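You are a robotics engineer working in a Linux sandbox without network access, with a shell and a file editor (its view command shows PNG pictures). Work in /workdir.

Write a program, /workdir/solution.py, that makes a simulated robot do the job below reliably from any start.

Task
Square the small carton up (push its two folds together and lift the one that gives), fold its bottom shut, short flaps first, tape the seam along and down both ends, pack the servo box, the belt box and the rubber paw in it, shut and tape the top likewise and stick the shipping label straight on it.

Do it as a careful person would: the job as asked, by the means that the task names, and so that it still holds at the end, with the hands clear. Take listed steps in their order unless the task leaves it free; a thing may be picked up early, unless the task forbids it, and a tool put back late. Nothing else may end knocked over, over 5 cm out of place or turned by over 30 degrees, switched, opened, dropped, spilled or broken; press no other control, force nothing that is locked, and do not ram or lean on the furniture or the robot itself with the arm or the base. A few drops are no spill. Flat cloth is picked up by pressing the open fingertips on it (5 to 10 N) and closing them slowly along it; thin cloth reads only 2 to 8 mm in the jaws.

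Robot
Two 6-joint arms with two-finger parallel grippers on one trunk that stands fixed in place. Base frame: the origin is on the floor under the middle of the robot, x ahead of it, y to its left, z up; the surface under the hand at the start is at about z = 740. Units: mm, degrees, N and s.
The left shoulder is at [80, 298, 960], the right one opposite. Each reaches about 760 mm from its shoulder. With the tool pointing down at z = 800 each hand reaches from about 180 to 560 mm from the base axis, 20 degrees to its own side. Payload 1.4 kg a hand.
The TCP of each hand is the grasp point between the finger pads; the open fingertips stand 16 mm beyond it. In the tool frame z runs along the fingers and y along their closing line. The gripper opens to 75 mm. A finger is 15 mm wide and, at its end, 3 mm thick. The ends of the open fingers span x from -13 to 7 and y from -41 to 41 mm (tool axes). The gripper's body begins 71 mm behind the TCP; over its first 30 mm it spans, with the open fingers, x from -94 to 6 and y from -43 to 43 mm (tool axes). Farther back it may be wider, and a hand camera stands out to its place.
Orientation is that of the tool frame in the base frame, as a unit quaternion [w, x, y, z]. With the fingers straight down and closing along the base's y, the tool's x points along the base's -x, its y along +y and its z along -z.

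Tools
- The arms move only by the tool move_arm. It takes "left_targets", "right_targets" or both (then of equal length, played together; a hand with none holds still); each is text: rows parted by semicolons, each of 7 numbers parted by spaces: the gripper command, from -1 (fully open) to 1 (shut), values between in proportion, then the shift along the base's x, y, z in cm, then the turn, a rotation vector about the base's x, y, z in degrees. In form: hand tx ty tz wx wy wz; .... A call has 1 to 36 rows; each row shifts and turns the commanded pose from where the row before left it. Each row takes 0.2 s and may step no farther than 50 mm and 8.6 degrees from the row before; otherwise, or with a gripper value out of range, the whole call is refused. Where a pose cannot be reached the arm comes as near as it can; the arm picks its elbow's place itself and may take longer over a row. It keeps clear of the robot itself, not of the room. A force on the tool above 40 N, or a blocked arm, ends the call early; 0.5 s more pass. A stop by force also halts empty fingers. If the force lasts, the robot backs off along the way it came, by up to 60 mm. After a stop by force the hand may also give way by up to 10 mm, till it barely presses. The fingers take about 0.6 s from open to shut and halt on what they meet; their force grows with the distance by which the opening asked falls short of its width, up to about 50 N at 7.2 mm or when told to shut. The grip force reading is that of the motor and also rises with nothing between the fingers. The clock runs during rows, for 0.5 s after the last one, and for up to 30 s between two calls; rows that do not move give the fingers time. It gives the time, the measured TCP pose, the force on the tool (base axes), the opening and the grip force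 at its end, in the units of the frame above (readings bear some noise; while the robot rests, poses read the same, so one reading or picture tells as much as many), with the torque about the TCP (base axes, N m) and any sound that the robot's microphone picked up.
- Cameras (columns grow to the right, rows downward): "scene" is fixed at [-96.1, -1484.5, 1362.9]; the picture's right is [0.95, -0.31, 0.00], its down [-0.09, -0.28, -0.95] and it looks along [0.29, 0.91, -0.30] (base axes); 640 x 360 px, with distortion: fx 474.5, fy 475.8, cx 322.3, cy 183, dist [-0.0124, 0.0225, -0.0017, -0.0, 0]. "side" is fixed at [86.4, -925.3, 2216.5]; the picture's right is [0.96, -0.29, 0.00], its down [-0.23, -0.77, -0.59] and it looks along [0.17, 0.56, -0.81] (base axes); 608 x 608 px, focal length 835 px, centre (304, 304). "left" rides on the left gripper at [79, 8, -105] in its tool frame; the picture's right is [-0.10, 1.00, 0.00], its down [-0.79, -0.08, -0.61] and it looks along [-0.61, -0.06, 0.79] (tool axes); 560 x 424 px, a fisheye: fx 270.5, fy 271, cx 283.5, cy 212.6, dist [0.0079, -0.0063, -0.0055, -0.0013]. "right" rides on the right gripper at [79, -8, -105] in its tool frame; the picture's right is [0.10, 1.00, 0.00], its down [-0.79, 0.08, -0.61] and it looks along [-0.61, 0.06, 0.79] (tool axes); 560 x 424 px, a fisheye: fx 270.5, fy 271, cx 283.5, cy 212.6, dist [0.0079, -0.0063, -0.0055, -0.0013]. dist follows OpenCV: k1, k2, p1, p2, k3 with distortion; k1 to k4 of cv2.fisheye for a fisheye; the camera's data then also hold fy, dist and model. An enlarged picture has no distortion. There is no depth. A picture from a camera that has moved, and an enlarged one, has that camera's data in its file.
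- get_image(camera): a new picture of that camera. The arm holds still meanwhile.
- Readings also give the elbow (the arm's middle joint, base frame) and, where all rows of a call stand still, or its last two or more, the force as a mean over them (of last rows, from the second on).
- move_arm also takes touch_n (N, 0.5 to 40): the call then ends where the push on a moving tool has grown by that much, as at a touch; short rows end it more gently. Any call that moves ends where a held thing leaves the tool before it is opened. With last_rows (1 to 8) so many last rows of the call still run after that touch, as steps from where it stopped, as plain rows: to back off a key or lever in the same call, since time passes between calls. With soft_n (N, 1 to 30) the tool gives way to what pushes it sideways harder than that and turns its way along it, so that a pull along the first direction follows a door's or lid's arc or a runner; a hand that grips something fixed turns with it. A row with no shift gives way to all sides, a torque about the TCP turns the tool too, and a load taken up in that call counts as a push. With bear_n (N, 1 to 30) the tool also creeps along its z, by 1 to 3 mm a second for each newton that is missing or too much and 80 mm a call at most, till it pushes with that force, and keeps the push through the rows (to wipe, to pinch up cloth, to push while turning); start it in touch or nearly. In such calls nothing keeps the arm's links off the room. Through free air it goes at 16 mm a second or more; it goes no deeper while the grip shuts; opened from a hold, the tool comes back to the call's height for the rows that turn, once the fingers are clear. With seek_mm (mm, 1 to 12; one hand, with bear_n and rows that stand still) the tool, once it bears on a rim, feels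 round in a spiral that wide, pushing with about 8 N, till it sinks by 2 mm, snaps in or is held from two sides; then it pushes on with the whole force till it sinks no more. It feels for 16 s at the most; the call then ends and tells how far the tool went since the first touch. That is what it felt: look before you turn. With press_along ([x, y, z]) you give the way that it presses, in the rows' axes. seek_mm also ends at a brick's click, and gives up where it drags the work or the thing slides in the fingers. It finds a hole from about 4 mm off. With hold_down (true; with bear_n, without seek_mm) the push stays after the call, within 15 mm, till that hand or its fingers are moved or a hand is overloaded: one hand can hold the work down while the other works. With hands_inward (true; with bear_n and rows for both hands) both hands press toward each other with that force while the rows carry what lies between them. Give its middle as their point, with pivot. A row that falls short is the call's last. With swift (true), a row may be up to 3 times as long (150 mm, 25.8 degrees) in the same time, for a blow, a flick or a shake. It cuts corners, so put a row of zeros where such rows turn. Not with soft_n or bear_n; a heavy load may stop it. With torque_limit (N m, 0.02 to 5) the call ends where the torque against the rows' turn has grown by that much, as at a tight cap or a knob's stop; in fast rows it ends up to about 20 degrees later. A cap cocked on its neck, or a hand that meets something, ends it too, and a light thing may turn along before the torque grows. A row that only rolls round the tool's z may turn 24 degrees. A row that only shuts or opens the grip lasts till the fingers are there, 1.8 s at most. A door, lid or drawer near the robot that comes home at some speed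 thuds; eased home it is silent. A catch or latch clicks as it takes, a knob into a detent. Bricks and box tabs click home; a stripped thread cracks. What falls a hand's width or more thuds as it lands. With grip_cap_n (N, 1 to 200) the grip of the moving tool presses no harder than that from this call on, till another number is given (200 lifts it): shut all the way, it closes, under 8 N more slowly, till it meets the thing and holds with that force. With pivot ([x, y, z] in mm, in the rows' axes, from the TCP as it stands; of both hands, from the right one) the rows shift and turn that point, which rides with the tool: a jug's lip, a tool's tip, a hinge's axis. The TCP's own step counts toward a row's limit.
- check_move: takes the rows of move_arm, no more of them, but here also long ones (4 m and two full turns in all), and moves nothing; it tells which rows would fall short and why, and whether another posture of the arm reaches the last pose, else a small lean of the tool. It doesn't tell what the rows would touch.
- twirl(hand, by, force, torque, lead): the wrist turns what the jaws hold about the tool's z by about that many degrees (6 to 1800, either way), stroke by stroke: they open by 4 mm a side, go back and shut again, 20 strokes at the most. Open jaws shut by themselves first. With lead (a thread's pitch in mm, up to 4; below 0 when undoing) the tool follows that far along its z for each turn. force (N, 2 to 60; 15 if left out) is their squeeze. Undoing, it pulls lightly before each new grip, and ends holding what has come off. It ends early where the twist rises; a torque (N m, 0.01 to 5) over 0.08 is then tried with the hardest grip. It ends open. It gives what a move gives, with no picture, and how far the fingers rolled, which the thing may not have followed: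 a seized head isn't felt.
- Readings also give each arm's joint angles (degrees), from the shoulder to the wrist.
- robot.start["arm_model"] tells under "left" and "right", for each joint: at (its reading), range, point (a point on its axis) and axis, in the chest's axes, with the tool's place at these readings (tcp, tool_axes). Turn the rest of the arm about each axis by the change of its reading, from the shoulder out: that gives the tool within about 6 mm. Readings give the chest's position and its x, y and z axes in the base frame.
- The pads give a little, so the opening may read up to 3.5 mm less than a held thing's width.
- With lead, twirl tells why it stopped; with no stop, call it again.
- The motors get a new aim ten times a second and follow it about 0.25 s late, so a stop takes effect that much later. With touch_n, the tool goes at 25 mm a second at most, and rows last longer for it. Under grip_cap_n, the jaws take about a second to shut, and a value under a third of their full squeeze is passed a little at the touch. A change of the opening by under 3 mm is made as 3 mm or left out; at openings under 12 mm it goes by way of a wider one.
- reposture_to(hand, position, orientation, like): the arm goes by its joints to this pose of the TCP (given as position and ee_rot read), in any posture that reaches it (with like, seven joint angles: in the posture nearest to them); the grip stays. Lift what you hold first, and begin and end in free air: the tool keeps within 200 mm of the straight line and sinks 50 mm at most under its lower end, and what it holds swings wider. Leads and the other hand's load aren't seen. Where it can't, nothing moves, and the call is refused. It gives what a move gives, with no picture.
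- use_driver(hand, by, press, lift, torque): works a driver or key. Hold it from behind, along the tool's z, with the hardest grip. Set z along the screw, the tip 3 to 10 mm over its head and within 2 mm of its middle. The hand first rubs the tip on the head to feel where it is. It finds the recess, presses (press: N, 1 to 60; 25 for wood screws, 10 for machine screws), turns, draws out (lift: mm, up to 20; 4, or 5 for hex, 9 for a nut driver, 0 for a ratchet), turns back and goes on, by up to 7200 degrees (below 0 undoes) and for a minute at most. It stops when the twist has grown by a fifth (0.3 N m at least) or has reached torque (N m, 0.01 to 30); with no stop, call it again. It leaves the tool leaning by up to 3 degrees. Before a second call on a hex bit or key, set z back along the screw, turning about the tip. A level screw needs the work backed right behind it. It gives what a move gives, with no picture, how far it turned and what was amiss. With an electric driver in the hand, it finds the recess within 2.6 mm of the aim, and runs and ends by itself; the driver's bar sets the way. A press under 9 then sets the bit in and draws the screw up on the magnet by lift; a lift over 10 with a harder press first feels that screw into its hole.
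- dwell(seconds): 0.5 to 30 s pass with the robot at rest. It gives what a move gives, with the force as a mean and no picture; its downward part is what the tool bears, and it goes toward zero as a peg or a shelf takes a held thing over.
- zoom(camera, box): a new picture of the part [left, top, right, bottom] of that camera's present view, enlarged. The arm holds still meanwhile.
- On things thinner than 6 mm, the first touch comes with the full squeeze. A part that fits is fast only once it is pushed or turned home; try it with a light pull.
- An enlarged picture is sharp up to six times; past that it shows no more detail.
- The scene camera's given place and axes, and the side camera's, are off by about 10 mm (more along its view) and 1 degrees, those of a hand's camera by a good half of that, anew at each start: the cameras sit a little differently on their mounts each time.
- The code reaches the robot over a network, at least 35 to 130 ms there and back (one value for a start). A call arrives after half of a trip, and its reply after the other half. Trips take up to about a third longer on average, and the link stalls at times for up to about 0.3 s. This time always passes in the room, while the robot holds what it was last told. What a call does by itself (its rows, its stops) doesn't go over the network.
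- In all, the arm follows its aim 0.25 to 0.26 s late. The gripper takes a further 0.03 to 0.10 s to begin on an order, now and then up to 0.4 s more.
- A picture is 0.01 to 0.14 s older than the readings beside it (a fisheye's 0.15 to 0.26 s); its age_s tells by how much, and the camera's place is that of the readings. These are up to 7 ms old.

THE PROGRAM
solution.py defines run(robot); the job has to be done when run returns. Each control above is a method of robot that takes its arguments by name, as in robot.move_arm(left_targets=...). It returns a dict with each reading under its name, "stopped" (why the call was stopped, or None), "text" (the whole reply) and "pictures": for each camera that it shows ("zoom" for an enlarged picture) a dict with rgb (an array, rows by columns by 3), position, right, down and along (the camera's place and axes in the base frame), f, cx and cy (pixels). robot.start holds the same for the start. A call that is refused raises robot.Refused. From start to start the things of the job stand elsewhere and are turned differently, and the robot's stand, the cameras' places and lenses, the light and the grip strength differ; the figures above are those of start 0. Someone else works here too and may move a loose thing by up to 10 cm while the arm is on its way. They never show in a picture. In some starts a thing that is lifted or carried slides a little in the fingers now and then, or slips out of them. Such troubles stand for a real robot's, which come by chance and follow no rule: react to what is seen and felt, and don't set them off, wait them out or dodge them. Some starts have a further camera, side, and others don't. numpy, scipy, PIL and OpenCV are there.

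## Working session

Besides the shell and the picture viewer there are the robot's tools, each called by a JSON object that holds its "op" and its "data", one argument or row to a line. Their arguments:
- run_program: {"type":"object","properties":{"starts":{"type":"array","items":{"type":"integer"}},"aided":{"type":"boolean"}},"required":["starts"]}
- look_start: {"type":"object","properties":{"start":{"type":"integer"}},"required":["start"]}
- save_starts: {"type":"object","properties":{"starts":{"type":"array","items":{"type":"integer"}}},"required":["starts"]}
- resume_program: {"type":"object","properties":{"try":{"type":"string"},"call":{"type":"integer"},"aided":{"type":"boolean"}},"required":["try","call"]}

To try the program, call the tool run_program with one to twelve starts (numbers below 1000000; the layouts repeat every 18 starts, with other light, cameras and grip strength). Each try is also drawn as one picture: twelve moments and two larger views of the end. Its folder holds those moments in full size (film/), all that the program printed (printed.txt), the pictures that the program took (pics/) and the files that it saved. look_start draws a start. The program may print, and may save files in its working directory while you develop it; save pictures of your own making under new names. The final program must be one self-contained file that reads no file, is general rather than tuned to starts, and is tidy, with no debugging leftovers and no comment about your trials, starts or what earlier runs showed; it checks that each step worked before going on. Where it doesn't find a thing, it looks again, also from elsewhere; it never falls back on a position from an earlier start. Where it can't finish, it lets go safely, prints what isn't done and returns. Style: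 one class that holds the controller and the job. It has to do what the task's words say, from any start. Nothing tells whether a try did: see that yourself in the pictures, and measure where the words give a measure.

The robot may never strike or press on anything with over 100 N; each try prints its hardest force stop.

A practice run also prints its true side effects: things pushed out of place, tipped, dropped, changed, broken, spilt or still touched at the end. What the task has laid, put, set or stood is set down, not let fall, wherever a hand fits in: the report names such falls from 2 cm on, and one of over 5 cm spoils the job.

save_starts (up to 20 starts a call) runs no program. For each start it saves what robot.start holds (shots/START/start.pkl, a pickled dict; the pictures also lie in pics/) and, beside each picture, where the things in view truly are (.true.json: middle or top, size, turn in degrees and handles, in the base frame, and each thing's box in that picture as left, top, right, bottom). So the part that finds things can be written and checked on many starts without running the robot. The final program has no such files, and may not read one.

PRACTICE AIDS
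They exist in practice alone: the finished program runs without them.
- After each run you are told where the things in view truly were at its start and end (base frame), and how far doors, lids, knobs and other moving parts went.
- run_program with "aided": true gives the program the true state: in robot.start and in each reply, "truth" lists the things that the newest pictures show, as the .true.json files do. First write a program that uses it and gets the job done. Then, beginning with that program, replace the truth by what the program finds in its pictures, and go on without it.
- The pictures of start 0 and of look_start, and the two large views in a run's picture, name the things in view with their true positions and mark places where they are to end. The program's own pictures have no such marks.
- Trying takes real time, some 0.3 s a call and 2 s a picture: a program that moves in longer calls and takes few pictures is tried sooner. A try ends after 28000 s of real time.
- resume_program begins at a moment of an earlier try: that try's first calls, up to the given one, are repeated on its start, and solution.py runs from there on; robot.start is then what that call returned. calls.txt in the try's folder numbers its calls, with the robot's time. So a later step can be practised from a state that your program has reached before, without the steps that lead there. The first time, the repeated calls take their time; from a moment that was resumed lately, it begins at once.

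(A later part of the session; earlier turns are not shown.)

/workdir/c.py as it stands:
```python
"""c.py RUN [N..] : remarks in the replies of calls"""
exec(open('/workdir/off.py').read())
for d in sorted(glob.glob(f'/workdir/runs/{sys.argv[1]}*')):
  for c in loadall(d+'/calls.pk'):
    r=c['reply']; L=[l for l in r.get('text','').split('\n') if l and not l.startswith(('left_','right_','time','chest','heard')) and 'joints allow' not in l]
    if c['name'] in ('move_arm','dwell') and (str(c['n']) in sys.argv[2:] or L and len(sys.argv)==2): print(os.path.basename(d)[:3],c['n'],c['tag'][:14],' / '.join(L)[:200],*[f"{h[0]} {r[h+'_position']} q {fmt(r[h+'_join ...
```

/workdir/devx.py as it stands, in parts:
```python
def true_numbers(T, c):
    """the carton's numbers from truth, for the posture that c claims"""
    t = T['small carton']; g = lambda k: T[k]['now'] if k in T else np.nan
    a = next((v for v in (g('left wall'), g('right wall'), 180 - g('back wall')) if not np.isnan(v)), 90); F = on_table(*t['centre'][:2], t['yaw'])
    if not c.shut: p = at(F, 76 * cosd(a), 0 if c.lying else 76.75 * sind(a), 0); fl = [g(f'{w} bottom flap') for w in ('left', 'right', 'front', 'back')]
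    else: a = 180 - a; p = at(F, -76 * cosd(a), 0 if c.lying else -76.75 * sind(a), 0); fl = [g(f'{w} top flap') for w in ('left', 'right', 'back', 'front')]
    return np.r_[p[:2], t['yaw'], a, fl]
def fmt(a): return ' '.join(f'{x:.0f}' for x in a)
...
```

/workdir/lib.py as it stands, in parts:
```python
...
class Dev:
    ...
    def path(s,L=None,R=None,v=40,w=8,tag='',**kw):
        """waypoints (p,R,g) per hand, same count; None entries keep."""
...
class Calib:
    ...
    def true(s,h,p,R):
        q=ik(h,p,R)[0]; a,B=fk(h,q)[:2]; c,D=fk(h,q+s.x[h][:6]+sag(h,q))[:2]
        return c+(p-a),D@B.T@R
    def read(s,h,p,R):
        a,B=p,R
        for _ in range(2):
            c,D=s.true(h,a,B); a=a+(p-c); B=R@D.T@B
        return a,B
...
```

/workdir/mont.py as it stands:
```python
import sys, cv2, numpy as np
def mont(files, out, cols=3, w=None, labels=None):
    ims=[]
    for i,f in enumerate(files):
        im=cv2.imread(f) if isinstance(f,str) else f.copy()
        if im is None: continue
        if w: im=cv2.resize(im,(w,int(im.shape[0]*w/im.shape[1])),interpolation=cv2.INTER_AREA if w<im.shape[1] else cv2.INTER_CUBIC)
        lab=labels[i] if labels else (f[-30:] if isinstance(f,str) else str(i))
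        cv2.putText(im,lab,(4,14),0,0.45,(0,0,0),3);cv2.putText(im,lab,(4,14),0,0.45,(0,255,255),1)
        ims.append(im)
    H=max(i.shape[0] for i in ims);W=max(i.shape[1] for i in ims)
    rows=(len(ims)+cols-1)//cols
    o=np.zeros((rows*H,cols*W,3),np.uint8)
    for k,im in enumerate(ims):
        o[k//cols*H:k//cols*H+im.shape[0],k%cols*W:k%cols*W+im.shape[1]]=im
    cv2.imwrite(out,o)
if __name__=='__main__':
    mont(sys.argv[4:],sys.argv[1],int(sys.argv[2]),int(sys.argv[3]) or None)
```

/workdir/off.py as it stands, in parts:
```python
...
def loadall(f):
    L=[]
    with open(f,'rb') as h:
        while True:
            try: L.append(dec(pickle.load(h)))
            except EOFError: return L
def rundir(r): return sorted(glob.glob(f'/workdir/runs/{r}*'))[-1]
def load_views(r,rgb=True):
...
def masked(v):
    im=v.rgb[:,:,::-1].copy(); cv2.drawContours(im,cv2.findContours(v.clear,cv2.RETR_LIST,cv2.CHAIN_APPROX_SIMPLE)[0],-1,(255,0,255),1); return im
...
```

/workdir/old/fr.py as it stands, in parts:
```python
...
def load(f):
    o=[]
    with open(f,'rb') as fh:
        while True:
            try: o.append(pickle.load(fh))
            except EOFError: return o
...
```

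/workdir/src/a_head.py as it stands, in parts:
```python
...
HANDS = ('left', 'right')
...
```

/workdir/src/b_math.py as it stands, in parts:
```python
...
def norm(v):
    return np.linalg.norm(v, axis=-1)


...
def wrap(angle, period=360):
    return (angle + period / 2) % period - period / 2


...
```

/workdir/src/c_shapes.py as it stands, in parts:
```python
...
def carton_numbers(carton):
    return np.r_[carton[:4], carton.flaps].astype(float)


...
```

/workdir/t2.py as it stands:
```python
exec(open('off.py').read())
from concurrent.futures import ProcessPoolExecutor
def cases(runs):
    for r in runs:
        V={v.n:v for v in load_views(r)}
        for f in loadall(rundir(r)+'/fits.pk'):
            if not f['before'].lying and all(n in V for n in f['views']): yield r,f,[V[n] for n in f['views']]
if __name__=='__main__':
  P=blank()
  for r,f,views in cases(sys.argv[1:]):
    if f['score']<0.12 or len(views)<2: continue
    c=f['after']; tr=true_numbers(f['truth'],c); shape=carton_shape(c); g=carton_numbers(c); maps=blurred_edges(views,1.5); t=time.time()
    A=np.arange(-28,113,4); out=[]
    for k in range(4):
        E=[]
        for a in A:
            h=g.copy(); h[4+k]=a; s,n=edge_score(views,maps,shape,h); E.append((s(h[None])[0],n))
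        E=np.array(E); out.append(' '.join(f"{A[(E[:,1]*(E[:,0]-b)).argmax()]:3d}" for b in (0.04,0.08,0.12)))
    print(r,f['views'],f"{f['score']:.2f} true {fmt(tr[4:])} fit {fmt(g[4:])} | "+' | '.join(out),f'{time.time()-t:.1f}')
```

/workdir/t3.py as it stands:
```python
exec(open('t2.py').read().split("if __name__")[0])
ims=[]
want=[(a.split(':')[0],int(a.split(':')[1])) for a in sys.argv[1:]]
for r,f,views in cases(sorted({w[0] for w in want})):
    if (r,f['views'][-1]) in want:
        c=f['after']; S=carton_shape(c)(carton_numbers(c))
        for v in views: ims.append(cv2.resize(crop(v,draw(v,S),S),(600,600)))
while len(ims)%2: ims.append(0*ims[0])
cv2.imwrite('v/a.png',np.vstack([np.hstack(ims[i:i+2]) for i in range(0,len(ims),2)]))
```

```bash
cd /workdir; python3 c.py 068_start25 844 845 863 864 881 882; python3 c.py 068_start31 | tail; tail -22 runs/068_start31/notes.txt | cut -c1-250; awk '$1>=705' runs/068_start31/moves.txt | cut -c1-200 | head -60; for s in 24 27; do grep -A12 "== 18" runs/068_start$s/notes.txt | cut -c1-200; grep take_label runs/068_start$s/moves.txt; done
```

```text
068 844 stick the labe  l [600.8, 292.1, 830.4] q -4 41 0 120 -38 61 -109 r [445.0, -437.4, 956.4] q -36 23 0 91 56 63 68
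068 845 stick the labe  l [605.6, 293.1, 846.2] q -4 40 0 120 -39 60 -109 r [445.0, -437.4, 956.4] q -36 23 0 91 56 63 68
068 863 stick the labe  l [604.4, 296.0, 834.7] q -4 41 0 119 -38 60 -109 r [358.7, -206.0, 1010.4] q -9 3 0 110 60 48 57
068 864 stick the labe  l [607.5, 294.8, 843.1] q -4 40 0 119 -39 60 -109 r [358.5, -205.9, 1010.4] q -9 3 0 110 60 48 57
068 881 stick the labe  l [605.6, 295.9, 836.2] q -5 41 0 119 -38 59 -110 r [350.5, -216.3, 1005.3] q -12 2 0 113 59 45 54
068 882 stick the labe stops so far: 1, the hardest at 40 N / stopped in row 1 (left hand): the force on the tool passed its limit at 40 N (the readings are from after the stop); the commanded pose is now the measured one l [603.0, 302.2, 829.5] q -5 41 0 119 -37 60 -110 r [350.6, -216.0, 1005.3] q -12 2 0 113 59 45 54
068 480 pack the servo the left forearm leant on something, up to 4 N
068 755 stick the labe stops so far: 1 / stopped in row 1 (left hand): the arm was blocked (hand on something outside); the commanded pose is now the measured one
068 756 stick the labe stops so far: 1
068 757 stick the labe stops so far: 1
068 758 stick the labe stops so far: 1
068 759 stick the labe stops so far: 1
068 760 stick the labe stops so far: 1
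068 763 stick the labe stops so far: 1
068 766 stick the labe stops so far: 1
068 767 stick the labe stops so far: 1
726   carton 0.35 guess 417 -46 -46 92 90 90 90 90 fit 419 -46 -44 93 90 90 90 90 true 429 -30 -40 93 99 96 90 90 z 790 0.7s
728   spot label True 562 190 815 22.5 (114, 76, 0) ([559.0, 215.0, 815.0], -64.0, 0)
740   TROUBLE the label is not in the jaws ['take_label']
747   carton 0.36 guess 419 -46 -44 93 90 90 90 90 fit 420 -37 -41 93 90 90 90 90 true 430 -18 -37 93 99 96 90 90 z 790 0.6s
749   spot label True 564 190 815 22.5 (114, 76, 0) ([559.0, 215.0, 815.0], -64.0, 0)
755   TROUBLE a move ended early: stopped in row 1 (left hand): the arm was blocked (hand on something outside); the commanded pose is now the measured one ['take_label', 'settle']
762   carton 0.32 guess 420 -37 -41 93 90 90 90 90 fit 519 -66 -37 94 90 90 90 90 true 530 -43 -34 93 99 96 90 90 z 790 6.2s
764   spot label True 562 190 815 22.5 (114, 76, 0) ([559.0, 215.0, 815.0], -64.0, 0)
Traceback (most recent call last):
  File "solution.py", line 1919, in go
    try: return step()
                ~~~~^^
  File "solution.py", line 1816, in stick_label
    self.insist(is_on, lambda: (self.take_label(), self.lay_label()), look)
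    ~~~~~~~~~~~^^^^^^^^^^^^^^^^^^^^^^^^^^^^^^^^^^^^^^^^^^^^^^^^^^^^^^^^^^^^
  File "solution.py", line 1259, in insist
    raise RuntimeError(f'{tries} tries did not do it')
RuntimeError: 3 tries did not do it

765 s18 wall 87 b 90 90 90 90 t 99 96 90 90 [570.0, 22.0, 790.0] -34.0 90
765   TROUBLE 3 tries did not do it ['work', 'stick_label']
end call 767 t 1544.7 cpu 146
709 take_label | l at 483 152 834 miss -3 3 -11 lag -2 2 -8 1 1 -0 F -1 0 2 w 29.9 
710 take_label | l at 493 156 828 miss -6 2 -13 lag -7 4 -19 3 3 -1 F -3 1 8 w 29.7 
711 take_label | l at 494 156 829 miss -6 3 -14 lag -12 6 -25 4 5 -1 F -5 3 10 w 29.7 
712 take_label | l at 494 156 830 miss -6 2 -15 lag -17 8 -25 5 7 -2 F -7 4 13 w 29.7 
713 take_label | l at 493 155 830 miss -6 3 -15 lag -22 10 -25 6 8 -2 F -2 2 10 w 29.7 
714 take_label | l at 504 163 830 miss 2 3 -15 lag -21 12 -25 6 8 -2 F -4 2 12 w 29.9 
715 take_label | l at 518 178 828 miss 3 -5 -13 lag -18 7 -25 5 8 -3 F -3 1 9 w 29.9 
716 take_label | l at 519 178 827 miss 2 -6 -12 lag -16 3 -25 4 8 -3 F -4 4 9 w 29.9 
717 take_label | l at 520 177 826 miss 1 -4 -11 lag -15 -0 -25 3 7 -3 F -3 4 9 w 29.9 
718 take_label | l at 521 176 826 miss 0 -4 -11 lag -15 -3 -25 3 7 -3 F -4 4 9 w 29.9 
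721 withdraw | l at 476 168 874 miss 18 -4 39 lag 0 0 0 0 0 0 F 1 -0 -2 w 16.1 
730 take_label | l at 484 140 833 miss -3 16 -10 lag -2 11 -7 2 2 1 F -4 2 13 w 29.3 
731 take_label | l at 499 154 832 miss -11 5 -17 lag -10 15 -21 4 5 -1 F -5 3 16 w 28.8 
732 take_label | l at 500 156 831 miss -11 4 -16 lag -19 18 -25 6 8 -2 F -6 5 19 w 28.6 
733 take_label | l at 499 156 831 miss -11 3 -16 lag -25 21 -25 8 8 -3 F -4 4 20 w 28.6 
734 take_label | l at 497 152 832 miss -9 7 -17 lag -25 25 -25 8 8 -3 F -1 2 18 w 28.4 
735 take_label | l at 513 163 832 miss -6 4 -17 lag -25 25 -25 8 8 -3 F -6 3 20 w 29.9 
736 take_label | l at 530 180 830 miss -7 -7 -15 lag -25 20 -25 8 8 -3 F -1 3 16 w 29.9 
737 take_label | l at 530 181 831 miss -7 -8 -16 lag -25 13 -25 8 8 -3 F -1 5 19 w 29.9 
738 take_label | l at 529 181 832 miss -6 -7 -17 lag -25 8 -25 7 8 -4 F -2 7 19 w 29.9 
739 take_label | l at 528 178 832 miss -5 -4 -17 lag -25 4 -25 6 8 -5 F -4 8 19 w 29.9 
742 withdraw | l at 455 166 841 miss 44 -1 76 lag 0 0 0 0 0 0 F 2 -2 -2 w 16.1 
751 take_label | l at 483 121 830 miss -0 35 -7 lag -0 24 -5 1 1 3 F -9 4 25 w 28.4 
752 take_label | l at 499 126 823 miss -9 34 -8 lag -7 25 -11 5 3 6 F -10 -2 25 w 28.4 
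753 take_label | l at 499 128 824 miss -9 31 -9 lag -15 25 -18 7 5 6 F -10 0 28 w 28.2 
754 take_label | l at 496 130 827 miss -6 29 -12 lag -20 25 -25 7 7 4 F -11 2 32 w 27.9 
755 FAILED a move ended early: stopped in row 1 (left hand): the arm was blocked (hand on something outside); the commanded pose is now the measured one
757 withdraw | l at 468 120 910 miss 4 -4 21 lag 0 0 0 0 0 0 F -0 1 -2 w 45.8 
== 18 stick the label on call 814 t 1697.0 cpu 158
816   spot label True 568 193 815 -3.5 (114, 76, 0) ([577.0, 178.0, 815.0], -95.0, 0)
818   spot label True 568 190 815 -3.5 (114, 76, 0) ([577.0, 178.0, 815.0], -95.0, 0)
856   carton 0.38 guess 429 -59 -46 92 90 90 90 90 fit 426 -59 -47 92 90 90 90 90 true 428 -66 -49 93 100 100 90 90 z 790 0.7s
858   spot label True 407 -77 841 -46.0 (114, 76, 0) ([407.0, -84.0, 840.0], -137.0, 0)
859 s18 wall 87 b 90 90 90 90 t 100 100 90 90 [484.0, -13.0, 790.0] -49.0 90
end call 859 t 1790.6 cpu 160
820 take_label | l at 475 194 827 miss 5 1 -4 lag 3 1 -3 -0 0 0 F -0 -1 1 w 30.1 
821 take_label | l at 485 195 815 miss 3 -1 -0 lag 6 0 -3 -0 0 -0 F -3 0 2 w 30.1 
822 take_label | l at 488 195 816 miss -0 -0 -1 lag 6 -0 -3 -0 0 -0 F -1 0 1 w 30.1 
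823 take_label | l at 509 191 817 miss -1 2 -2 lag 5 1 -4 -0 0 -0 F -2 0 2 w 30.1 
824 take_label | l at 525 191 817 miss -1 1 -2 lag 5 2 -6 0 0 -0 F -1 0 1 w 30.1 
825 take_label | l at 525 192 814 miss -0 -0 1 lag 4 1 -6 -0 1 -0 F -2 -0 1 w 30.1 
827 take_label | l at 439 198 905 miss -4 -1 5 lag 4 1 -6 -0 1 -0 F 0 1 0 w 0.3 
== 18 stick the label on call 829 t 1688.7 cpu 155
845   carton 0.42 guess 430 -70 -46 93 90 90 90 90 fit 430 -67 -47 93 90 90 90 90 true 437 -61 -46 93 99 98 90 90 z 790 0.7s
847   spot label True 635 318 815 -4.0 (114, 76, 0) ([634.0, 329.0, 815.0], -93.0, 0)
849   spot label True 636 318 815 -4.0 (114, 76, 0) ([634.0, 329.0, 815.0], -93.0, 0)
886   carton 0.37 guess 430 -67 -47 93 90 90 90 90 fit 424 -66 -49 93 90 90 90 90 true 432 -60 -48 93 99 98 90 90 z 790 0.7s
888   spot label True 404 -84 841 -46.5 (114, 76, 0) ([412.0, -79.0, 840.0], -136.0, 0)
889 s18 wall 87 b 90 90 90 90 t 99 98 90 90 [487.0, -6.0, 790.0] -48.0 90
end call 889 t 1811.7 cpu 157
852 take_label | l at 545 325 822 miss 3 -1 1 lag 2 -1 1 -0 -1 -0 F -1 -0 2 w 29.9 
853 take_label | l at 556 323 815 miss 1 0 0 lag 3 -1 1 -0 -1 -0 F -2 0 2 w 29.9 
854 take_label | l at 578 322 819 miss -2 -1 -4 lag 2 -1 -1 -0 -1 -0 F -3 1 2 w 29.9 
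855 take_label | l at 594 320 818 miss -1 1 -3 lag 2 -0 -3 -0 -0 0 F -2 -1 2 w 29.9 
856 take_label | l at 593 320 815 miss -0 0 -0 lag 1 -0 -3 -0 -0 0 F -1 1 1 w 29.9 
858 take_label | l at 506 325 906 miss -3 2 4 lag 1 -0 -3 -0 -0 0 F 3 -0 -2 w 0.3 
```

```bash
cd /workdir; cat > t15.py <<'E'
exec(open('off.py').read())
ims=[]
for a in sys.argv[1:]:
    r,*ns=a.split(':'); V={v.n:v for v in load_views(r)}
    for n in ns: ims.append(masked(V[int(n)]))
while len(ims)%3: ims.append(0*ims[0])
cv2.imwrite('v/a.png',np.vstack([np.hstack(ims[i:i+3]) for i in range(0,len(ims),3)]))
E
python3 t15.py 068_start25:832:834:854:891; ls runs/068_start25 runs/068_start25/film
```

```text
runs/068_start25:
047_s0.jpg
063_s1.jpg
074_s2.jpg
100_s3.jpg
131_s4.jpg
145_s5.jpg
219_s6.jpg
275_s7.jpg
439_s8.jpg
477_s9.jpg
508_s10.jpg
522_s11.jpg
617_s12.jpg
631_s13.jpg
704_s14.jpg
744_s15.jpg
814_s16.jpg
829_s17.jpg
891_s18.jpg
calls.pk
calls.txt
film
film.png
fits.pk
moves.txt
notes.txt
pics
printed.txt
solution.py
state_0.pk
state_1.pk
state_10.pk
state_11.pk
state_12.pk
state_13.pk
state_14.pk
state_15.pk
state_16.pk
state_17.pk
state_18.pk
state_2.pk
state_3.pk
state_4.pk
state_5.pk
state_6.pk
state_7.pk
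state_8.pk
state_9.pk
state_end.pk
survey.pk
views.pk

runs/068_start25/film:
00_0s.png
01_61s.png
02_128s.png
03_199s.png
04_283s.png
05_436s.png
06_608s.png
07_895s.png
08_1057s.png
09_1313s.png
10_1533s.png
11_1861s.png
```

View /workdir/v/a.png

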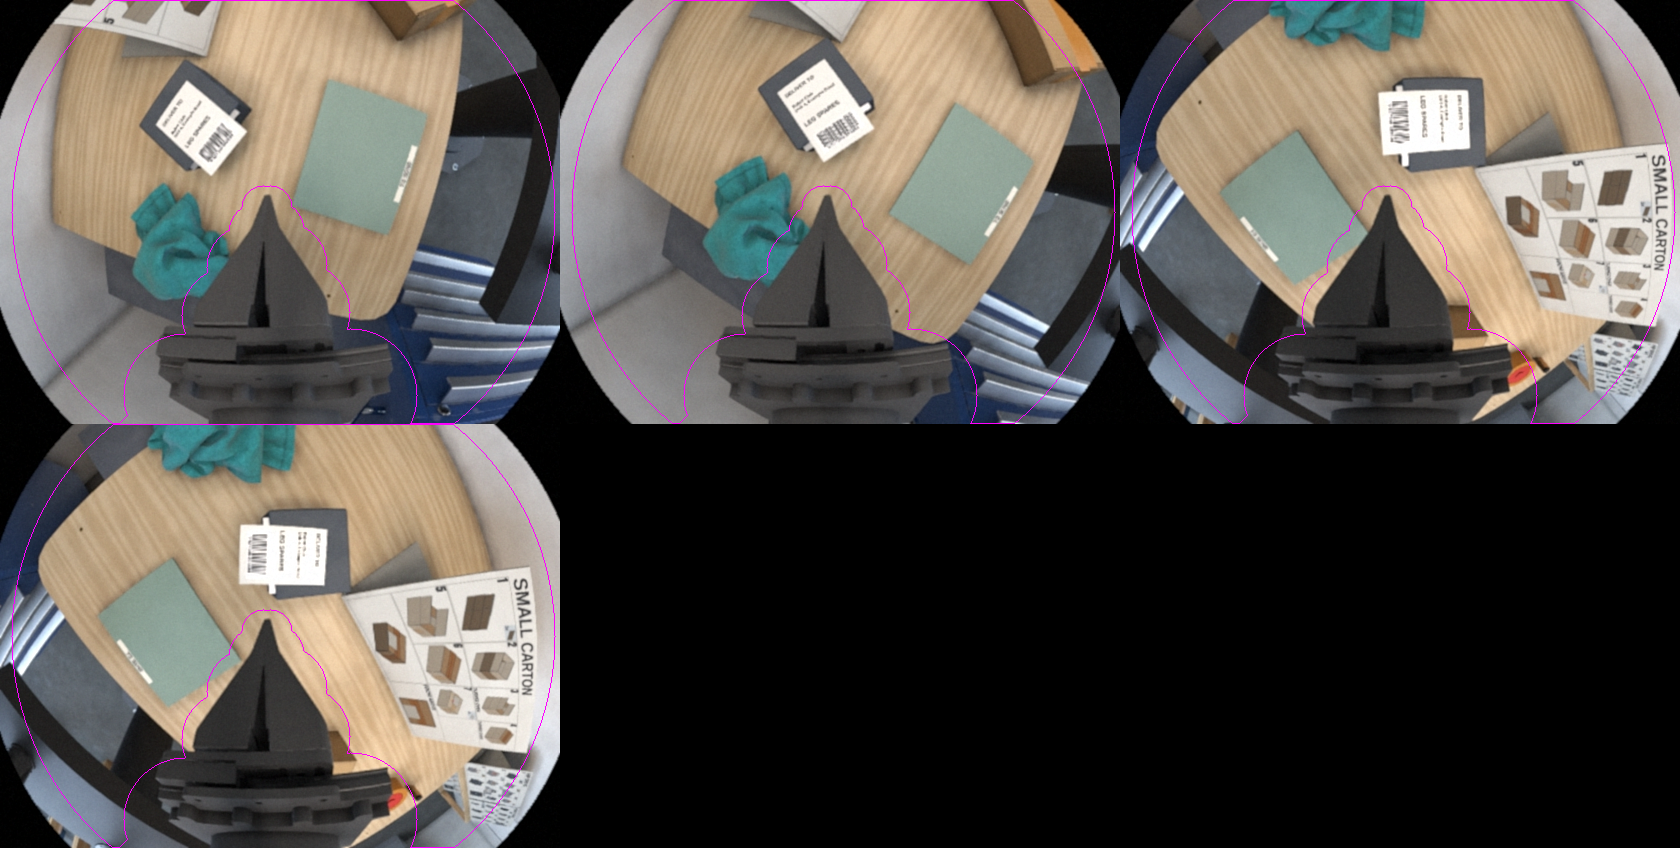

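```bash
cd /workdir; cat > t16.py <<'E'
exec(open('off.py').read())
d=rundir(sys.argv[1])
for c in loadall(d+'/calls.pk'):
    if int(sys.argv[2])<=c['n']<=int(sys.argv[3]) and c['name'] in('move_arm','dwell'):
        r=c['reply']; print(c['n'],*[f"{h[0]} {r[h+'_position']} F {r[h+'_wrist_force']} w {r[h+'_width']} ff {r[h+'_finger_force']}" for h in HANDS if h+'_targets' in c['args']],r.get('heard') or '',r['stopped'] or '')
E
python3 t16.py 068_start25 843 847;python3 t16.py 068_start25 862 866; python3 t16.py 068_start25 880 884; python3 t16.py 068_start24 824 830; python3 t16.py 068_start27 855 862; python3 t16.py 068_start31 718 721; python3 - <<'E'
import json,glob
for s in range(18):
    T={}
    for f in glob.glob(f'/workdir/shots/{s}/**/*.true.json',recursive=True):
        j=json.load(open(f)); j=j if isinstance(j,list) else j.get('things',j)
        for t in j: T[t['name']]=t
    print(s,[(k,t.get('centre'),t.get('size'),t.get('yaw')) for k,t in T.items() if 'label' in k or 'feeder' in k])
E
```

```text
843 l [601.5, 291.9, 833.0] F [0.4, -0.3, -1.3] w 30.0 ff 0.0  
844 l [600.8, 292.1, 830.4] F [-2.3, -0.1, 1.1] w 30.0 ff 0.1  
845 l [605.6, 293.1, 846.2] F [-1.2, 0.9, 1.1] w 0.1 ff 52.4  
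846 l [604.8, 292.6, 841.5] F [-0.5, 0.6, 0.8] w 16.1 ff 0.1  
847 l [574.1, 305.8, 909.2] F [-1.3, -1.2, -1.7] w 16.1 ff 0.2  
862 l [605.1, 296.2, 838.9] F [-1.7, -0.2, 2.5] w 30.0 ff 0.1  
863 l [604.4, 296.0, 834.7] F [-3.4, -0.3, 1.4] w 30.0 ff 0.2  
864 l [607.5, 294.8, 843.1] F [-5.3, 0.2, 4.3] w 0.1 ff 51.9  
865 l [607.5, 295.3, 844.0] F [-0.3, 0.0, 0.4] w 16.1 ff 0.0  
866 l [576.9, 311.3, 909.9] F [0.0, -0.6, -2.5] w 16.1 ff 0.0  
880 l [589.1, 304.8, 836.7] F [-2.3, 0.7, 0.2] w 30.0 ff 0.0  
881 l [605.6, 295.9, 836.2] F [-2.5, -0.8, 0.6] w 30.0 ff 0.2  
882 l [603.0, 302.2, 829.5] F [0.6, 0.8, -0.7] w 0.0 ff 39.7  stopped in row 1 (left hand): the force on the tool passed its limit at 40 N (the readings are from after the stop); the commanded pose is now the measured one
883 l [603.3, 301.9, 830.1] F [-0.9, 0.6, 1.5] w 16.1 ff 0.0  
884 l [575.9, 313.2, 911.5] F [-0.2, 1.1, -4.0] w 16.1 ff 0.0  
824 l [512.8, 179.7, 836.3] F [-1.4, 0.5, 0.8] w 30.1 ff 0.0  
825 l [512.4, 180.7, 833.7] F [-1.8, -0.1, 1.4] w 30.1 ff 0.1  
826 l [515.9, 179.3, 843.8] F [-0.8, 0.5, 2.1] w 0.3 ff 59.9  
827 l [426.9, 188.6, 923.7] F [0.4, 0.7, 0.1] w 0.3 ff 59.9  
828 l [380.9, -69.2, 968.3] F [-0.3, 3.2, -0.3] w 0.3 ff 59.9  
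829 r [469.0, -182.4, 931.0] F [-0.3, -0.3, -0.4] w 0.0 ff 41.4  
830 l [381.5, -70.4, 952.4] F [0.8, -0.3, 1.5] w 0.3 ff 59.7  
855 l [578.8, 332.0, 824.1] F [-2.4, -0.7, 1.6] w 29.9 ff 0.1  
856 l [578.2, 332.3, 821.3] F [-0.7, 0.7, 1.1] w 29.9 ff 0.1  
857 l [582.8, 332.7, 831.2] F [-2.8, 0.0, 2.7] w 0.3 ff 53.1  
858 l [491.6, 333.7, 911.7] F [3.1, -0.3, -2.3] w 0.3 ff 53.0  
859 l [396.4, -57.1, 953.0] F [-1.4, 2.2, -0.2] w 0.3 ff 53.1  
860 r [473.5, -170.8, 933.5] F [-1.5, 0.5, -0.1] w 0.0 ff 41.2  
861 l [397.9, -59.6, 936.2] F [-0.4, 0.8, 1.5] w 0.3 ff 52.6  
862 l [396.6, -58.1, 932.8] F [0.5, 0.5, 0.4] w 0.3 ff 52.7  
718 l [510.3, 201.9, 825.7] F [-4.1, 4.2, 9.3] w 29.9 ff 0.0  
719 l [510.7, 201.7, 825.6] F [-2.4, 4.9, 9.5] w 0.0 ff 43.0  
720 l [510.6, 201.7, 825.6] F [-3.2, 4.1, 9.7] w 16.1 ff 0.0  
721 l [465.2, 191.7, 875.1] F [0.6, -0.1, -2.3] w 16.1 ff 0.0  
0 [('shipping label', [541.0, 209.0, 815.0], [76.0, 114.0, 0.0], -98.0), ('label feeder', [567.0, 205.0, 777.0], [120.0, 118.0, 75.0], -98.0)]
1 [('shipping label', [556.0, 227.0, 815.0], [76.0, 114.0, 0.0], -91.0), ('label feeder', [582.0, 227.0, 777.0], [120.0, 118.0, 75.0], -91.0)]
2 [('shipping label', [552.0, 205.0, 815.0], [76.0, 114.0, 0.0], -90.0)]
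3 [('shipping label', [602.0, 256.0, 815.0], [76.0, 114.0, 0.0], -90.0), ('label feeder', [628.0, 256.0, 777.0], [120.0, 118.0, 75.0], -90.0)]
4 [('shipping label', [585.0, 303.0, 815.0], [76.0, 114.0, 0.0], -91.0), ('label feeder', [611.0, 303.0, 777.0], [120.0, 118.0, 75.0], -91.0)]
5 [('shipping label', [536.0, 204.0, 815.0], [76.0, 114.0, 0.0], -105.0)]
6 [('shipping label', [577.0, 179.0, 815.0], [76.0, 114.0, 0.0], -95.0), ('label feeder', [603.0, 176.0, 777.0], [120.0, 118.0, 75.0], -95.0)]
7 [('shipping label', [657.0, 262.0, 815.0], [76.0, 114.0, 0.0], -120.0)]
8 [('shipping label', [642.0, 326.0, 815.0], [76.0, 114.0, 0.0], -92.0), ('label feeder', [668.0, 325.0, 777.0], [120.0, 118.0, 75.0], -92.0)]
9 [('shipping label', [634.0, 329.0, 815.0], [76.0, 114.0, 0.0], -93.0), ('label feeder', [660.0, 328.0, 777.0], [120.0, 118.0, 75.0], -93.0)]
10 [('shipping label', [532.0, 199.0, 815.0], [76.0, 114.0, 0.0], -113.0)]
11 [('shipping label', [560.0, 187.0, 815.0], [76.0, 114.0, 0.0], -85.0)]
12 [('shipping label', [645.0, 190.0, 815.0], [76.0, 114.0, 0.0], -92.0), ('label feeder', [671.0, 189.0, 777.0], [120.0, 118.0, 75.0], -92.0)]
13 [('shipping label', [559.0, 215.0, 815.0], [76.0, 114.0, 0.0], -64.0), ('label feeder', [582.0, 226.0, 777.0], [120.0, 118.0, 75.0], -64.0)]
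14 [('shipping label', [567.0, 206.0, 815.0], [76.0, 114.0, 0.0], -92.0), ('label feeder', [593.0, 205.0, 777.0], [120.0, 118.0, 75.0], -92.0)]
15 [('shipping label', [586.0, 211.0, 815.0], [76.0, 114.0, 0.0], -72.0)]
16 [('shipping label', [507.0, 308.0, 815.0], [76.0, 114.0, 0.0], -87.0), ('label feeder', [533.0, 310.0, 777.0], [120.0, 118.0, 75.0], -87.0)]
17 [('shipping label', [601.0, 333.0, 815.0], [76.0, 114.0, 0.0], -114.0)]
```

```bash
cd /workdir; cat > t17.py <<'E'
"""fit errors against truth after a rigid alignment per run"""
exec(open('off.py').read())
rows=[]
for d in sorted(sum((glob.glob(f'/workdir/runs/{a}*') for a in sys.argv[1:]),[])):
    F=[f for f in loadall(d+'/fits.pk') if 'small carton' in f['truth']]
    E=np.array([carton_numbers(f['after'])-true_numbers(f['truth'],f['after']) for f in F]); E[:,2]=wrap(E[:,2]); off=np.nanmedian(E,0); off[3:]=0
    print(os.path.basename(d),len(F),'offset',fmt(off[:3]),'scores',np.percentile([f['score'] for f in F],(0,10,50)).round(2)*100)
    for f,e in zip(F,E-off):
        bad=norm(e[:2])>9 or abs(e[2])>4.5 or abs(e[3])>7 or (np.nanmax(np.abs(e[4:]))>16 and not f['after'].lying)
        rows.append((f['score'],bad))
        if bad or f['score']<0.22: print('   ',f['views'],f['tag'][:24],f"{f['score']:.2f}",'BAD' if bad else '',fmt(e),'| fit',fmt(carton_numbers(f['after'])))
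R=np.array(rows,float)
for lo,hi in ((0,.16),(.16,.2),(.2,.23),(.23,.26),(.26,.3),(.3,1)): m=(R[:,0]>=lo)&(R[:,0]<hi); print(lo,hi,m.sum(),R[m,1].sum())
E
python3 t17.py 068 2>&1 | grep -v Warn | cut -c1-170
```

```text
068_start19 39 offset -5 4 0 scores [26. 27. 30.]
    [71, 72] lay the flat carton out 0.26 BAD -12 8 12 0 0 0 -0 0 | fit 470 -154 -85 2 0 0 0 0
    [81, 82] lay the flat carton out 0.27 BAD -15 8 16 0 0 0 -0 0 | fit 466 -153 -81 2 0 0 0 0
    [366, 367] tape the bottom 0.31 BAD -1 2 0 1 -7 -8 -34 8 | fit 435 -96 -39 88 93 91 57 99
    [449, 450] tape the bottom 0.32 BAD -0 2 -0 -0 -8 -8 -35 2 | fit 442 -91 -39 87 91 90 55 92
    [535, 536] tape the bottom 0.31 BAD -0 1 -0 0 -11 -9 -34 3 | fit 448 -85 -40 88 88 90 56 94
    [620, 621] tape the bottom 0.29 BAD -1 -0 -1 1 -8 -10 -32 3 | fit 455 -81 -42 89 91 89 59 94
    [630] tape the bottom 0.36 BAD -1 -1 -1 1 -8 -8 -24 -14 | fit 463 -78 -41 89 91 91 66 76
    [704, 705] tape the bottom 0.29 BAD 0 0 -0 0 -7 11 -35 8 | fit 463 -73 -42 88 92 109 55 98
068_start20 7 offset 8 -69 92 scores [25. 26. 26.]
    [45, 46] survey the table 0.25 BAD -10 79 -90 0 0 0 0 0 | fit 433 -85 -177 2 0 0 0 0
    [71, 72] lay the flat carton out 0.26 BAD -34 -12 -41 0 -0 0 0 -0 | fit 408 -176 -127 2 0 0 0 0
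    [82, 83] lay the flat carton out 0.26 BAD -9 -3 -2 0 -0 0 0 -0 | fit 434 -167 -89 2 0 0 0 0
068_start21 23 offset -10 -1 -0 scores [28. 28. 30.]
    [331] tape the bottom 0.35 BAD -1 -1 -0 1 -115 -9 1 1 | fit 418 -79 -35 88 -16 89 91 91
    [418] tape the bottom 0.31 BAD -0 -1 -0 1 -12 -5 -20 -13 | fit 427 -75 -35 89 87 93 70 77
068_start22 7 offset -5 -21 -2 scores [28. 28. 30.]
068_start24 38 offset -2 7 2 scores [24. 28. 32.]
    [367, 368] tape the bottom 0.33 BAD 0 1 -0 -0 -8 -10 -3 -17 | fit 417 -67 -38 87 91 89 87 73
    [379] tape the bottom 0.34 BAD 1 -1 -0 -4 -7 -9 -15 -17 | fit 427 -65 -39 84 92 91 75 74
068_start25 41 offset -6 8 1 scores [26. 27. 31.]
    [369] tape the bottom 0.31 BAD -1 -4 -1 2 -124 -10 1 -15 | fit 437 -73 -38 89 -25 89 91 76
068_start26 15 offset -9 5 2 scores [19. 21. 25.]
    [142, 143] turn the carton to shut  0.19 BAD -11 -13 9 -9 -1 3 4 2 | fit 430 -74 -35 79 -0 4 4 2
    [175, 176] fold the short flaps of  0.21 BAD 0 2 1 -1 2 2 49 10 | fit 514 0 -41 79 3 3 3 9
    [326, 327] fold the long flaps of t 0.21 BAD 11 -6 -1 0 1 3 -6 -3 | fit 322 -237 -24 88 102 105 -52 -1
068_start27 38 offset -6 -7 -1 scores [26. 28. 32.]
    [359, 360] tape the bottom 0.31 BAD 1 -0 -1 0 -11 -9 -34 8 | fit 431 -71 -38 88 88 91 56 98
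    [371] tape the bottom 0.39 BAD 3 -3 -0 0 -10 -7 -59 -2 | fit 445 -72 -38 87 89 92 32 88
068_start28 68 offset 2 18 2 scores [24. 27. 30.]
    [100] square the carton up 0.35 BAD 15 -1 3 -2 1 -0 -2 1 | fit 448 -129 -78 30 1 -0 -2 1
    [754, 755] tape the top 0.30 BAD -1 -1 -0 -0 -9 -8 37 37 | fit 378 -34 -48 93 90 90 90 90
    [758, 759] tape the top 0.29 BAD -1 -1 -0 0 -9 -8 37 37 | fit 378 -34 -48 93 90 90 90 90
    [762, 763] tape the top 0.29 BAD -1 -2 -0 -1 -9 -8 37 37 | fit 378 -35 -48 92 90 90 90 90
    [819, 820] tape the top 0.28 BAD 3 1 -0 -0 -9 -7 37 37 | fit 452 -105 -47 93 90 90 90 90
    [823, 824] tape the top 0.27 BAD 4 -0 0 -0 -9 -7 37 37 | fit 453 -107 -47 92 90 90 90 90
    [827, 828] tape the top 0.29 BAD 2 2 1 -1 -9 -7 37 37 | fit 451 -105 -46 92 90 90 90 90
    [882, 883] tape the top 0.25 BAD -0 -2 -1 -0 -8 -7 37 37 | fit 396 -44 -40 92 90 90 90 90
    [887, 888] tape the top 0.28 BAD -0 -1 -0 -0 -8 -7 37 37 | fit 396 -43 -40 92 90 90 90 90
    [891, 892] tape the top 0.29 BAD 0 -1 -0 -0 -8 -7 37 37 | fit 396 -43 -40 92 90 90 90 90
    [931, 932] tape the top 0.28 BAD -0 -0 -0 -0 -9 -7 37 37 | fit 400 -29 -49 92 90 90 90 90
    [935, 936] tape the top 0.29 BAD -1 -0 0 0 -9 -7 37 37 | fit 400 -29 -49 93 90 90 90 90
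    [939, 940] tape the top 0.27 BAD -1 -2 -0 -1 -9 -7 37 37 | fit 399 -30 -49 92 90 90 90 90
    [976, 977] tape the top 0.24 BAD 5 1 0 -1 -9 -6 37 48 | fit 453 -144 -42 92 90 90 90 90
    [980, 981] tape the top 0.24 BAD 5 2 0 -1 -9 -6 37 48 | fit 453 -143 -42 91 90 90 90 90
    [984, 985] tape the top 0.27 BAD 4 2 1 -1 -9 -6 37 48 | fit 452 -143 -41 92 90 90 90 90
068_start29 29 offset -14 -9 -1 scores [27. 29. 35.]
    [344, 345] tape the bottom 0.30 BAD 1 1 -0 0 -10 -7 -1 -17 | fit 401 -100 -42 88 89 91 89 74
    [355] tape the bottom 0.38 BAD 1 1 -0 1 -9 -7 -23 -14 | fit 416 -95 -44 88 90 92 67 76
    [437] tape the bottom 0.40 BAD 0 2 0 1 -8 -12 -23 -15 | fit 424 -85 -43 89 92 87 68 76
    [521] tape the bottom 0.39 BAD 0 2 -0 1 -9 -12 -24 -15 | fit 436 -74 -45 89 90 86 67 76
068_start30 31 offset -10 6 0 scores [21. 23. 25.]
    [142, 143] turn the carton to shut  0.22  -1 -0 0 3 0 -0 3 3 | fit 427 -69 -40 89 0 1 3 3
    [363, 364] tape the bottom 0.21  -1 -0 -2 2 -9 -7 -0 -0 | fit 424 -67 -40 90 90 90 90 90
    [367, 368] tape the bottom 0.25 BAD -2 -2 -2 2 -13 -9 -28 3 | fit 423 -69 -40 90 86 88 63 93
    [452, 453] tape the bottom 0.24 BAD -2 0 -2 2 -9 -6 -31 5 | fit 432 -63 -40 90 90 91 59 96
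    [533, 534] tape the bottom 0.23 BAD 2 3 0 1 -106 -6 4 -18 | fit 536 -7 8 88 -7 91 95 72
    [539, 540] tape the bottom 0.23 BAD 2 5 0 0 -110 -5 4 -16 | fit 536 -5 8 88 -12 92 95 75
    [545, 546] tape the bottom 0.26 BAD 1 -3 1 1 -7 -2 -2 -28 | fit 534 -13 8 89 91 95 88 63
    [551, 552] tape the bottom 0.24 BAD 3 -4 1 -1 -3 -3 -2 -22 | fit 537 -14 8 87 96 94 88 69
068_start31 34 offset -15 -17 -4 scores [23. 25. 29.]
0 0.16 0 0.0
0.16 0.2 1 1.0
0.2 0.23 7 3.0
0.23 0.26 42 10.0
0.26 0.3 138 17.0
0.3 1 182 16.0
```

```bash
cd /workdir; grep -A28 "== 4" runs/068_start26/notes.txt | cut -c1-200; python3 t3.py 068_start26:143 068_start26:176 068_start26:130; awk '$1>=131 && $1<=176' runs/068_start26/moves.txt | cut -c1-210
```

```text
== 4 stand it on its top call 99 t 259.8 cpu 43
115   carton 0.25 guess 420 -65 -48 88 1 3 -2 -3 fit 419 -65 -49 89 2 2 -8 -2 true 429 -69 -50 89 0 0 0 0 z 742 0.8s
129   carton 0.25 guess 417 -82 -150 89 2 2 -8 -2 fit 403 -61 -140 79 4 2 3 1 true 412 -69 -142 79 0 -0 0 0 z 864 2.9s
130 s4 wall 79 b 0 0 0 0 t 0 0 1 0 [377.0, -1.0, 864.0] -142.0 90
== 5 turn the carton to shut its bottom call 130 t 319.8 cpu 48
143   carton 0.19 guess 425 -70 -33 79 4 2 3 1 fit 430 -74 -35 79 -0 4 4 2 true 450 -65 -45 87 0 1 0 0 z 864 17.0s
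144 s5 wall 87 b 0 1 0 0 t 0 0 1 1 [393.0, -117.0, 864.0] -45.0 90
== 6 fold the short flaps of the bottom call 144 t 347.5 cpu 65
176   carton 0.21 guess 430 -74 -35 79 48 4 -5 -5 fit 514 0 -41 79 3 3 3 9 true 523 -6 -44 80 0 1 -46 -1 z 864 27.6s
196   carton 0.25 guess 514 0 -41 79 48 3 3 9 fit 508 -3 -42 82 44 5 -34 1 true 520 -9 -44 81 43 2 -46 -1 z 864 9.2s
222   carton 0.26 guess 508 -3 -42 82 44 48 -34 1 fit 503 1 -43 88 46 50 -37 2 true 514 -4 -44 87 43 50 -46 -2 z 864 3.2s
247   carton 0.26 guess 503 1 -43 88 98 98 -37 2 fit 502 3 -42 87 103 107 -44 2 true 511 -4 -44 87 103 104 -46 -1 z 864 3.3s
248 s6 wall 87 b 103 104 -46 -1 t 0 0 2 0 [455.0, -57.0, 864.0] -44.0 90
== 7 fold the long flaps of the bottom call 248 t 593.0 cpu 110
264   carton 0.28 guess 425 -70 -40 87 103 107 -44 2 fit 420 -73 -39 89 101 108 -45 3 true 430 -76 -40 87 102 102 -46 -1 z 864 4.7s
285   carton 0.29 guess 420 -73 -39 89 101 108 -45 48 fit 386 -123 -34 88 99 103 -44 3 true 391 -127 -35 87 102 102 -46 2 z 864 17.0s
306   carton 0.28 guess 386 -123 -34 88 99 103 -44 48 fit 353 -178 -29 88 101 104 -46 -1 true 356 -180 -31 87 102 102 -46 2 z 864 6.0s
327   carton 0.21 guess 353 -178 -29 88 101 104 -46 48 fit 322 -237 -24 88 102 105 -52 -1 true 321 -236 -25 87 101 102 -46 2 z 864 28.6s
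Traceback (most recent call last):
  File "solution.py", line 1919, in go
    try: return step()
                ~~~~^^
  File "solution.py", line 1589, in fold_long_flaps
    self.fold_pair(LONG)
    ~~~~~~~~~~~~~~^^^^^^
  File "solution.py", line 1580, in fold_pair
    self.insist(lambda: self.carton.flaps[flap] > 36, lambda: self.fold(flaps, which))
    ~~~~~~~~~~~^^^^^^^^^^^^^^^^^^^^^^^^^^^^^^^^^^^^^^^^^^^^^^^^^^^^^^^^^^^^^^^^^^^^^^^
  File "solution.py", line 1259, in insist
132 carry | r at 307 -113 969 miss 2 0 1 lag 1 0 1 -2 2 0 F -1 -1 -0 w 39.9 
133 carry | r at 308 -113 969 miss 1 -0 1 lag 2 0 2 -4 5 -0 F -0 0 1 w 39.9 
134 carry | r at 308 -113 973 miss -0 1 -3 lag 2 1 -0 -4 5 -0 F -2 0 -0 w 39.9 
136 carry | r at 505 -148 981 miss -4 2 -1 lag 2 1 -0 -4 5 -0 F -6 -3 -4 w 2.6 
137 carry | r at 506 -147 971 miss -4 2 0 lag 2 1 -0 -4 5 -0 F 0 -1 1 w 2.6 
139 carry | r at 503 -146 961 miss -2 0 10 lag 2 1 -0 -4 5 -0 F 1 0 0 w 29.7 
148 bend | l at 469 -39 945 miss 2 -1 7 lag 1 -1 3 0 0 0 F 4 -3 2 w 0.0 | r at 399 -96 981 miss -10 -11 -29 lag -5 -6 -15 0 0 0 F 1 -2 11 w 0.0 
149 bend | l at 476 -29 953 miss 3 1 6 lag 3 0 6 0 0 0 F -3 2 -3 w 0.0 | r at 391 -106 982 miss -11 -14 -24 lag -11 -12 -25 0 0 0 F 2 0 10 w 0.0 
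150 bend | l at 497 5 961 miss -11 -22 -2 lag -3 -11 5 0 0 0 F 1 -3 0 w 0.0 | r at 355 -140 963 miss 18 11 -4 lag -2 -7 -25 0 0 0 F -2 -1 10 w 0.0 
151 bend | l at 498 7 959 miss -7 -18 -1 lag -6 -20 5 0 0 0 F 2 -3 2 w 0.0 | r at 343 -156 938 miss 26 19 20 lag 11 3 -15 0 0 0 F -0 1 5 w 0.0 
152 bend | l at 499 6 956 miss -4 -12 0 lag -9 -25 5 0 0 0 F -0 -1 2 w 0.0 | r at 348 -156 940 miss 17 14 16 lag 20 10 -7 0 0 0 F -4 0 3 w 0.0 
153 spread | l at 469 -50 965 miss 9 21 -7 lag -9 -25 5 0 0 0 F 3 -3 1 w 0.0 | r at 397 -111 955 miss -16 -7 3 lag 20 10 -7 0 0 0 F 1 -0 4 w 0.0 
154 spread | l at 469 -52 1027 miss 9 22 -9 lag -9 -25 5 0 0 0 F -5 4 -3 w 0.0 | r at 399 -109 1011 miss -18 -8 7 lag 20 10 -7 0 0 0 F -2 -1 -3 w 0.0 
157 fold | l at 303 -7 963 miss 2 -2 3 lag 2 -1 2 0 0 0 F 2 -2 2 w 0.0 | r at 521 -172 944 miss -0 3 -3 lag -0 2 -2 0 0 0 F 2 1 -0 w 0.0 
158 bend | l at 324 -30 976 miss -3 5 -5 lag 0 1 -1 0 0 0 F -3 4 -3 w 0.0 | r at 506 -154 936 miss 2 -2 5 lag 1 2 0 0 0 0 F -2 0 -2 w 0.0 
159 bend | l at 347 -53 976 miss -16 15 -7 lag -8 9 -4 0 0 0 F -1 3 -0 w 0.0 | r at 483 -139 941 miss 19 -13 -0 lag 11 -5 0 0 0 0 F 4 -0 2 w 0.0 
160 bend | l at 347 -55 968 miss -6 6 -3 lag -11 11 -6 0 0 0 F 0 -1 1 w 0.0 | r at 491 -143 939 miss 12 -9 1 lag 17 -9 1 0 0 0 F -5 0 -2 w 0.0 
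161 bend | l at 345 -60 959 miss 3 -1 -3 lag -9 11 -7 0 0 0 F 0 0 4 w 0.0 | r at 502 -149 941 miss 0 -4 -0 lag 17 -11 1 0 0 0 F 6 2 2 w 0.0 
162 bend | l at 344 -67 944 miss 11 -2 -0 lag -3 10 -7 0 0 0 F -2 0 4 w 0.0 | r at 506 -153 940 miss -3 1 1 lag 15 -11 1 0 0 0 F -6 -1 -2 w 0.0 
163 bend | l at 350 -68 941 miss 5 -1 3 lag -1 9 -6 0 0 0 F -5 4 1 w 0.0 | r at 506 -153 940 miss -3 1 1 lag 14 -11 2 0 0 0 F 2 0 -0 w 0.0 
164 bend | l at 352 -71 929 miss 7 -4 0 lag 3 7 -6 0 0 0 F -2 -0 5 w 0.0 | r at 511 -159 939 miss -6 4 2 lag 11 -8 3 0 0 0 F 1 -0 -1 w 0.0 
165 bend | l at 355 -71 926 miss 3 -4 4 lag 4 5 -4 0 0 0 F -4 2 3 w 0.0 | r at 509 -158 936 miss -3 4 5 lag 10 -7 6 0 0 0 F 5 1 1 w 0.0 
166 bend | l at 352 -74 912 miss 8 -5 2 lag 8 2 -2 0 0 0 F -3 0 4 w 0.0 | r at 514 -162 938 miss -7 6 3 lag 7 -4 7 0 0 0 F -4 -0 -2 w 0.0 
167 bend | l at 356 -75 908 miss 4 -4 7 lag 10 0 1 0 0 0 F -3 3 4 w 0.0 | r at 512 -160 941 miss -4 5 -0 lag 5 -1 7 0 0 0 F 6 1 2 w 0.0 
168 bend | l at 356 -74 908 miss 3 -5 6 lag 11 -2 4 0 0 0 F -4 3 2 w 0.0 | r at 510 -159 940 miss -2 4 1 lag 3 1 7 0 0 0 F -0 -0 -1 w 0.0 
170 leave_flaps | l at 358 -67 938 miss -4 -2 9 lag 6 -1 2 0 0 0 F 0 0 -2 w 0.0 | r at 515 -162 946 miss -0 -1 -5 lag 2 0 4 0 0 0 F 1 2 -1 w 0.0 
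171 leave_flaps | l at 346 -54 958 miss -3 -0 5 lag 3 -1 1 0 0 0 F 2 -3 2 w 0.0 | r at 516 -163 946 miss -1 -0 -5 lag 1 0 2 0 0 0 F 2 -0 0 w 0.0 
172 leave_flaps | l at 338 -45 1003 miss -2 -3 7 lag 3 -1 1 0 0 0 F 0 -0 -1 w 0.0 | r at 523 -174 1003 miss 1 1 6 lag 1 0 2 0 0 0 F 7 2 3 w 0.0 
```

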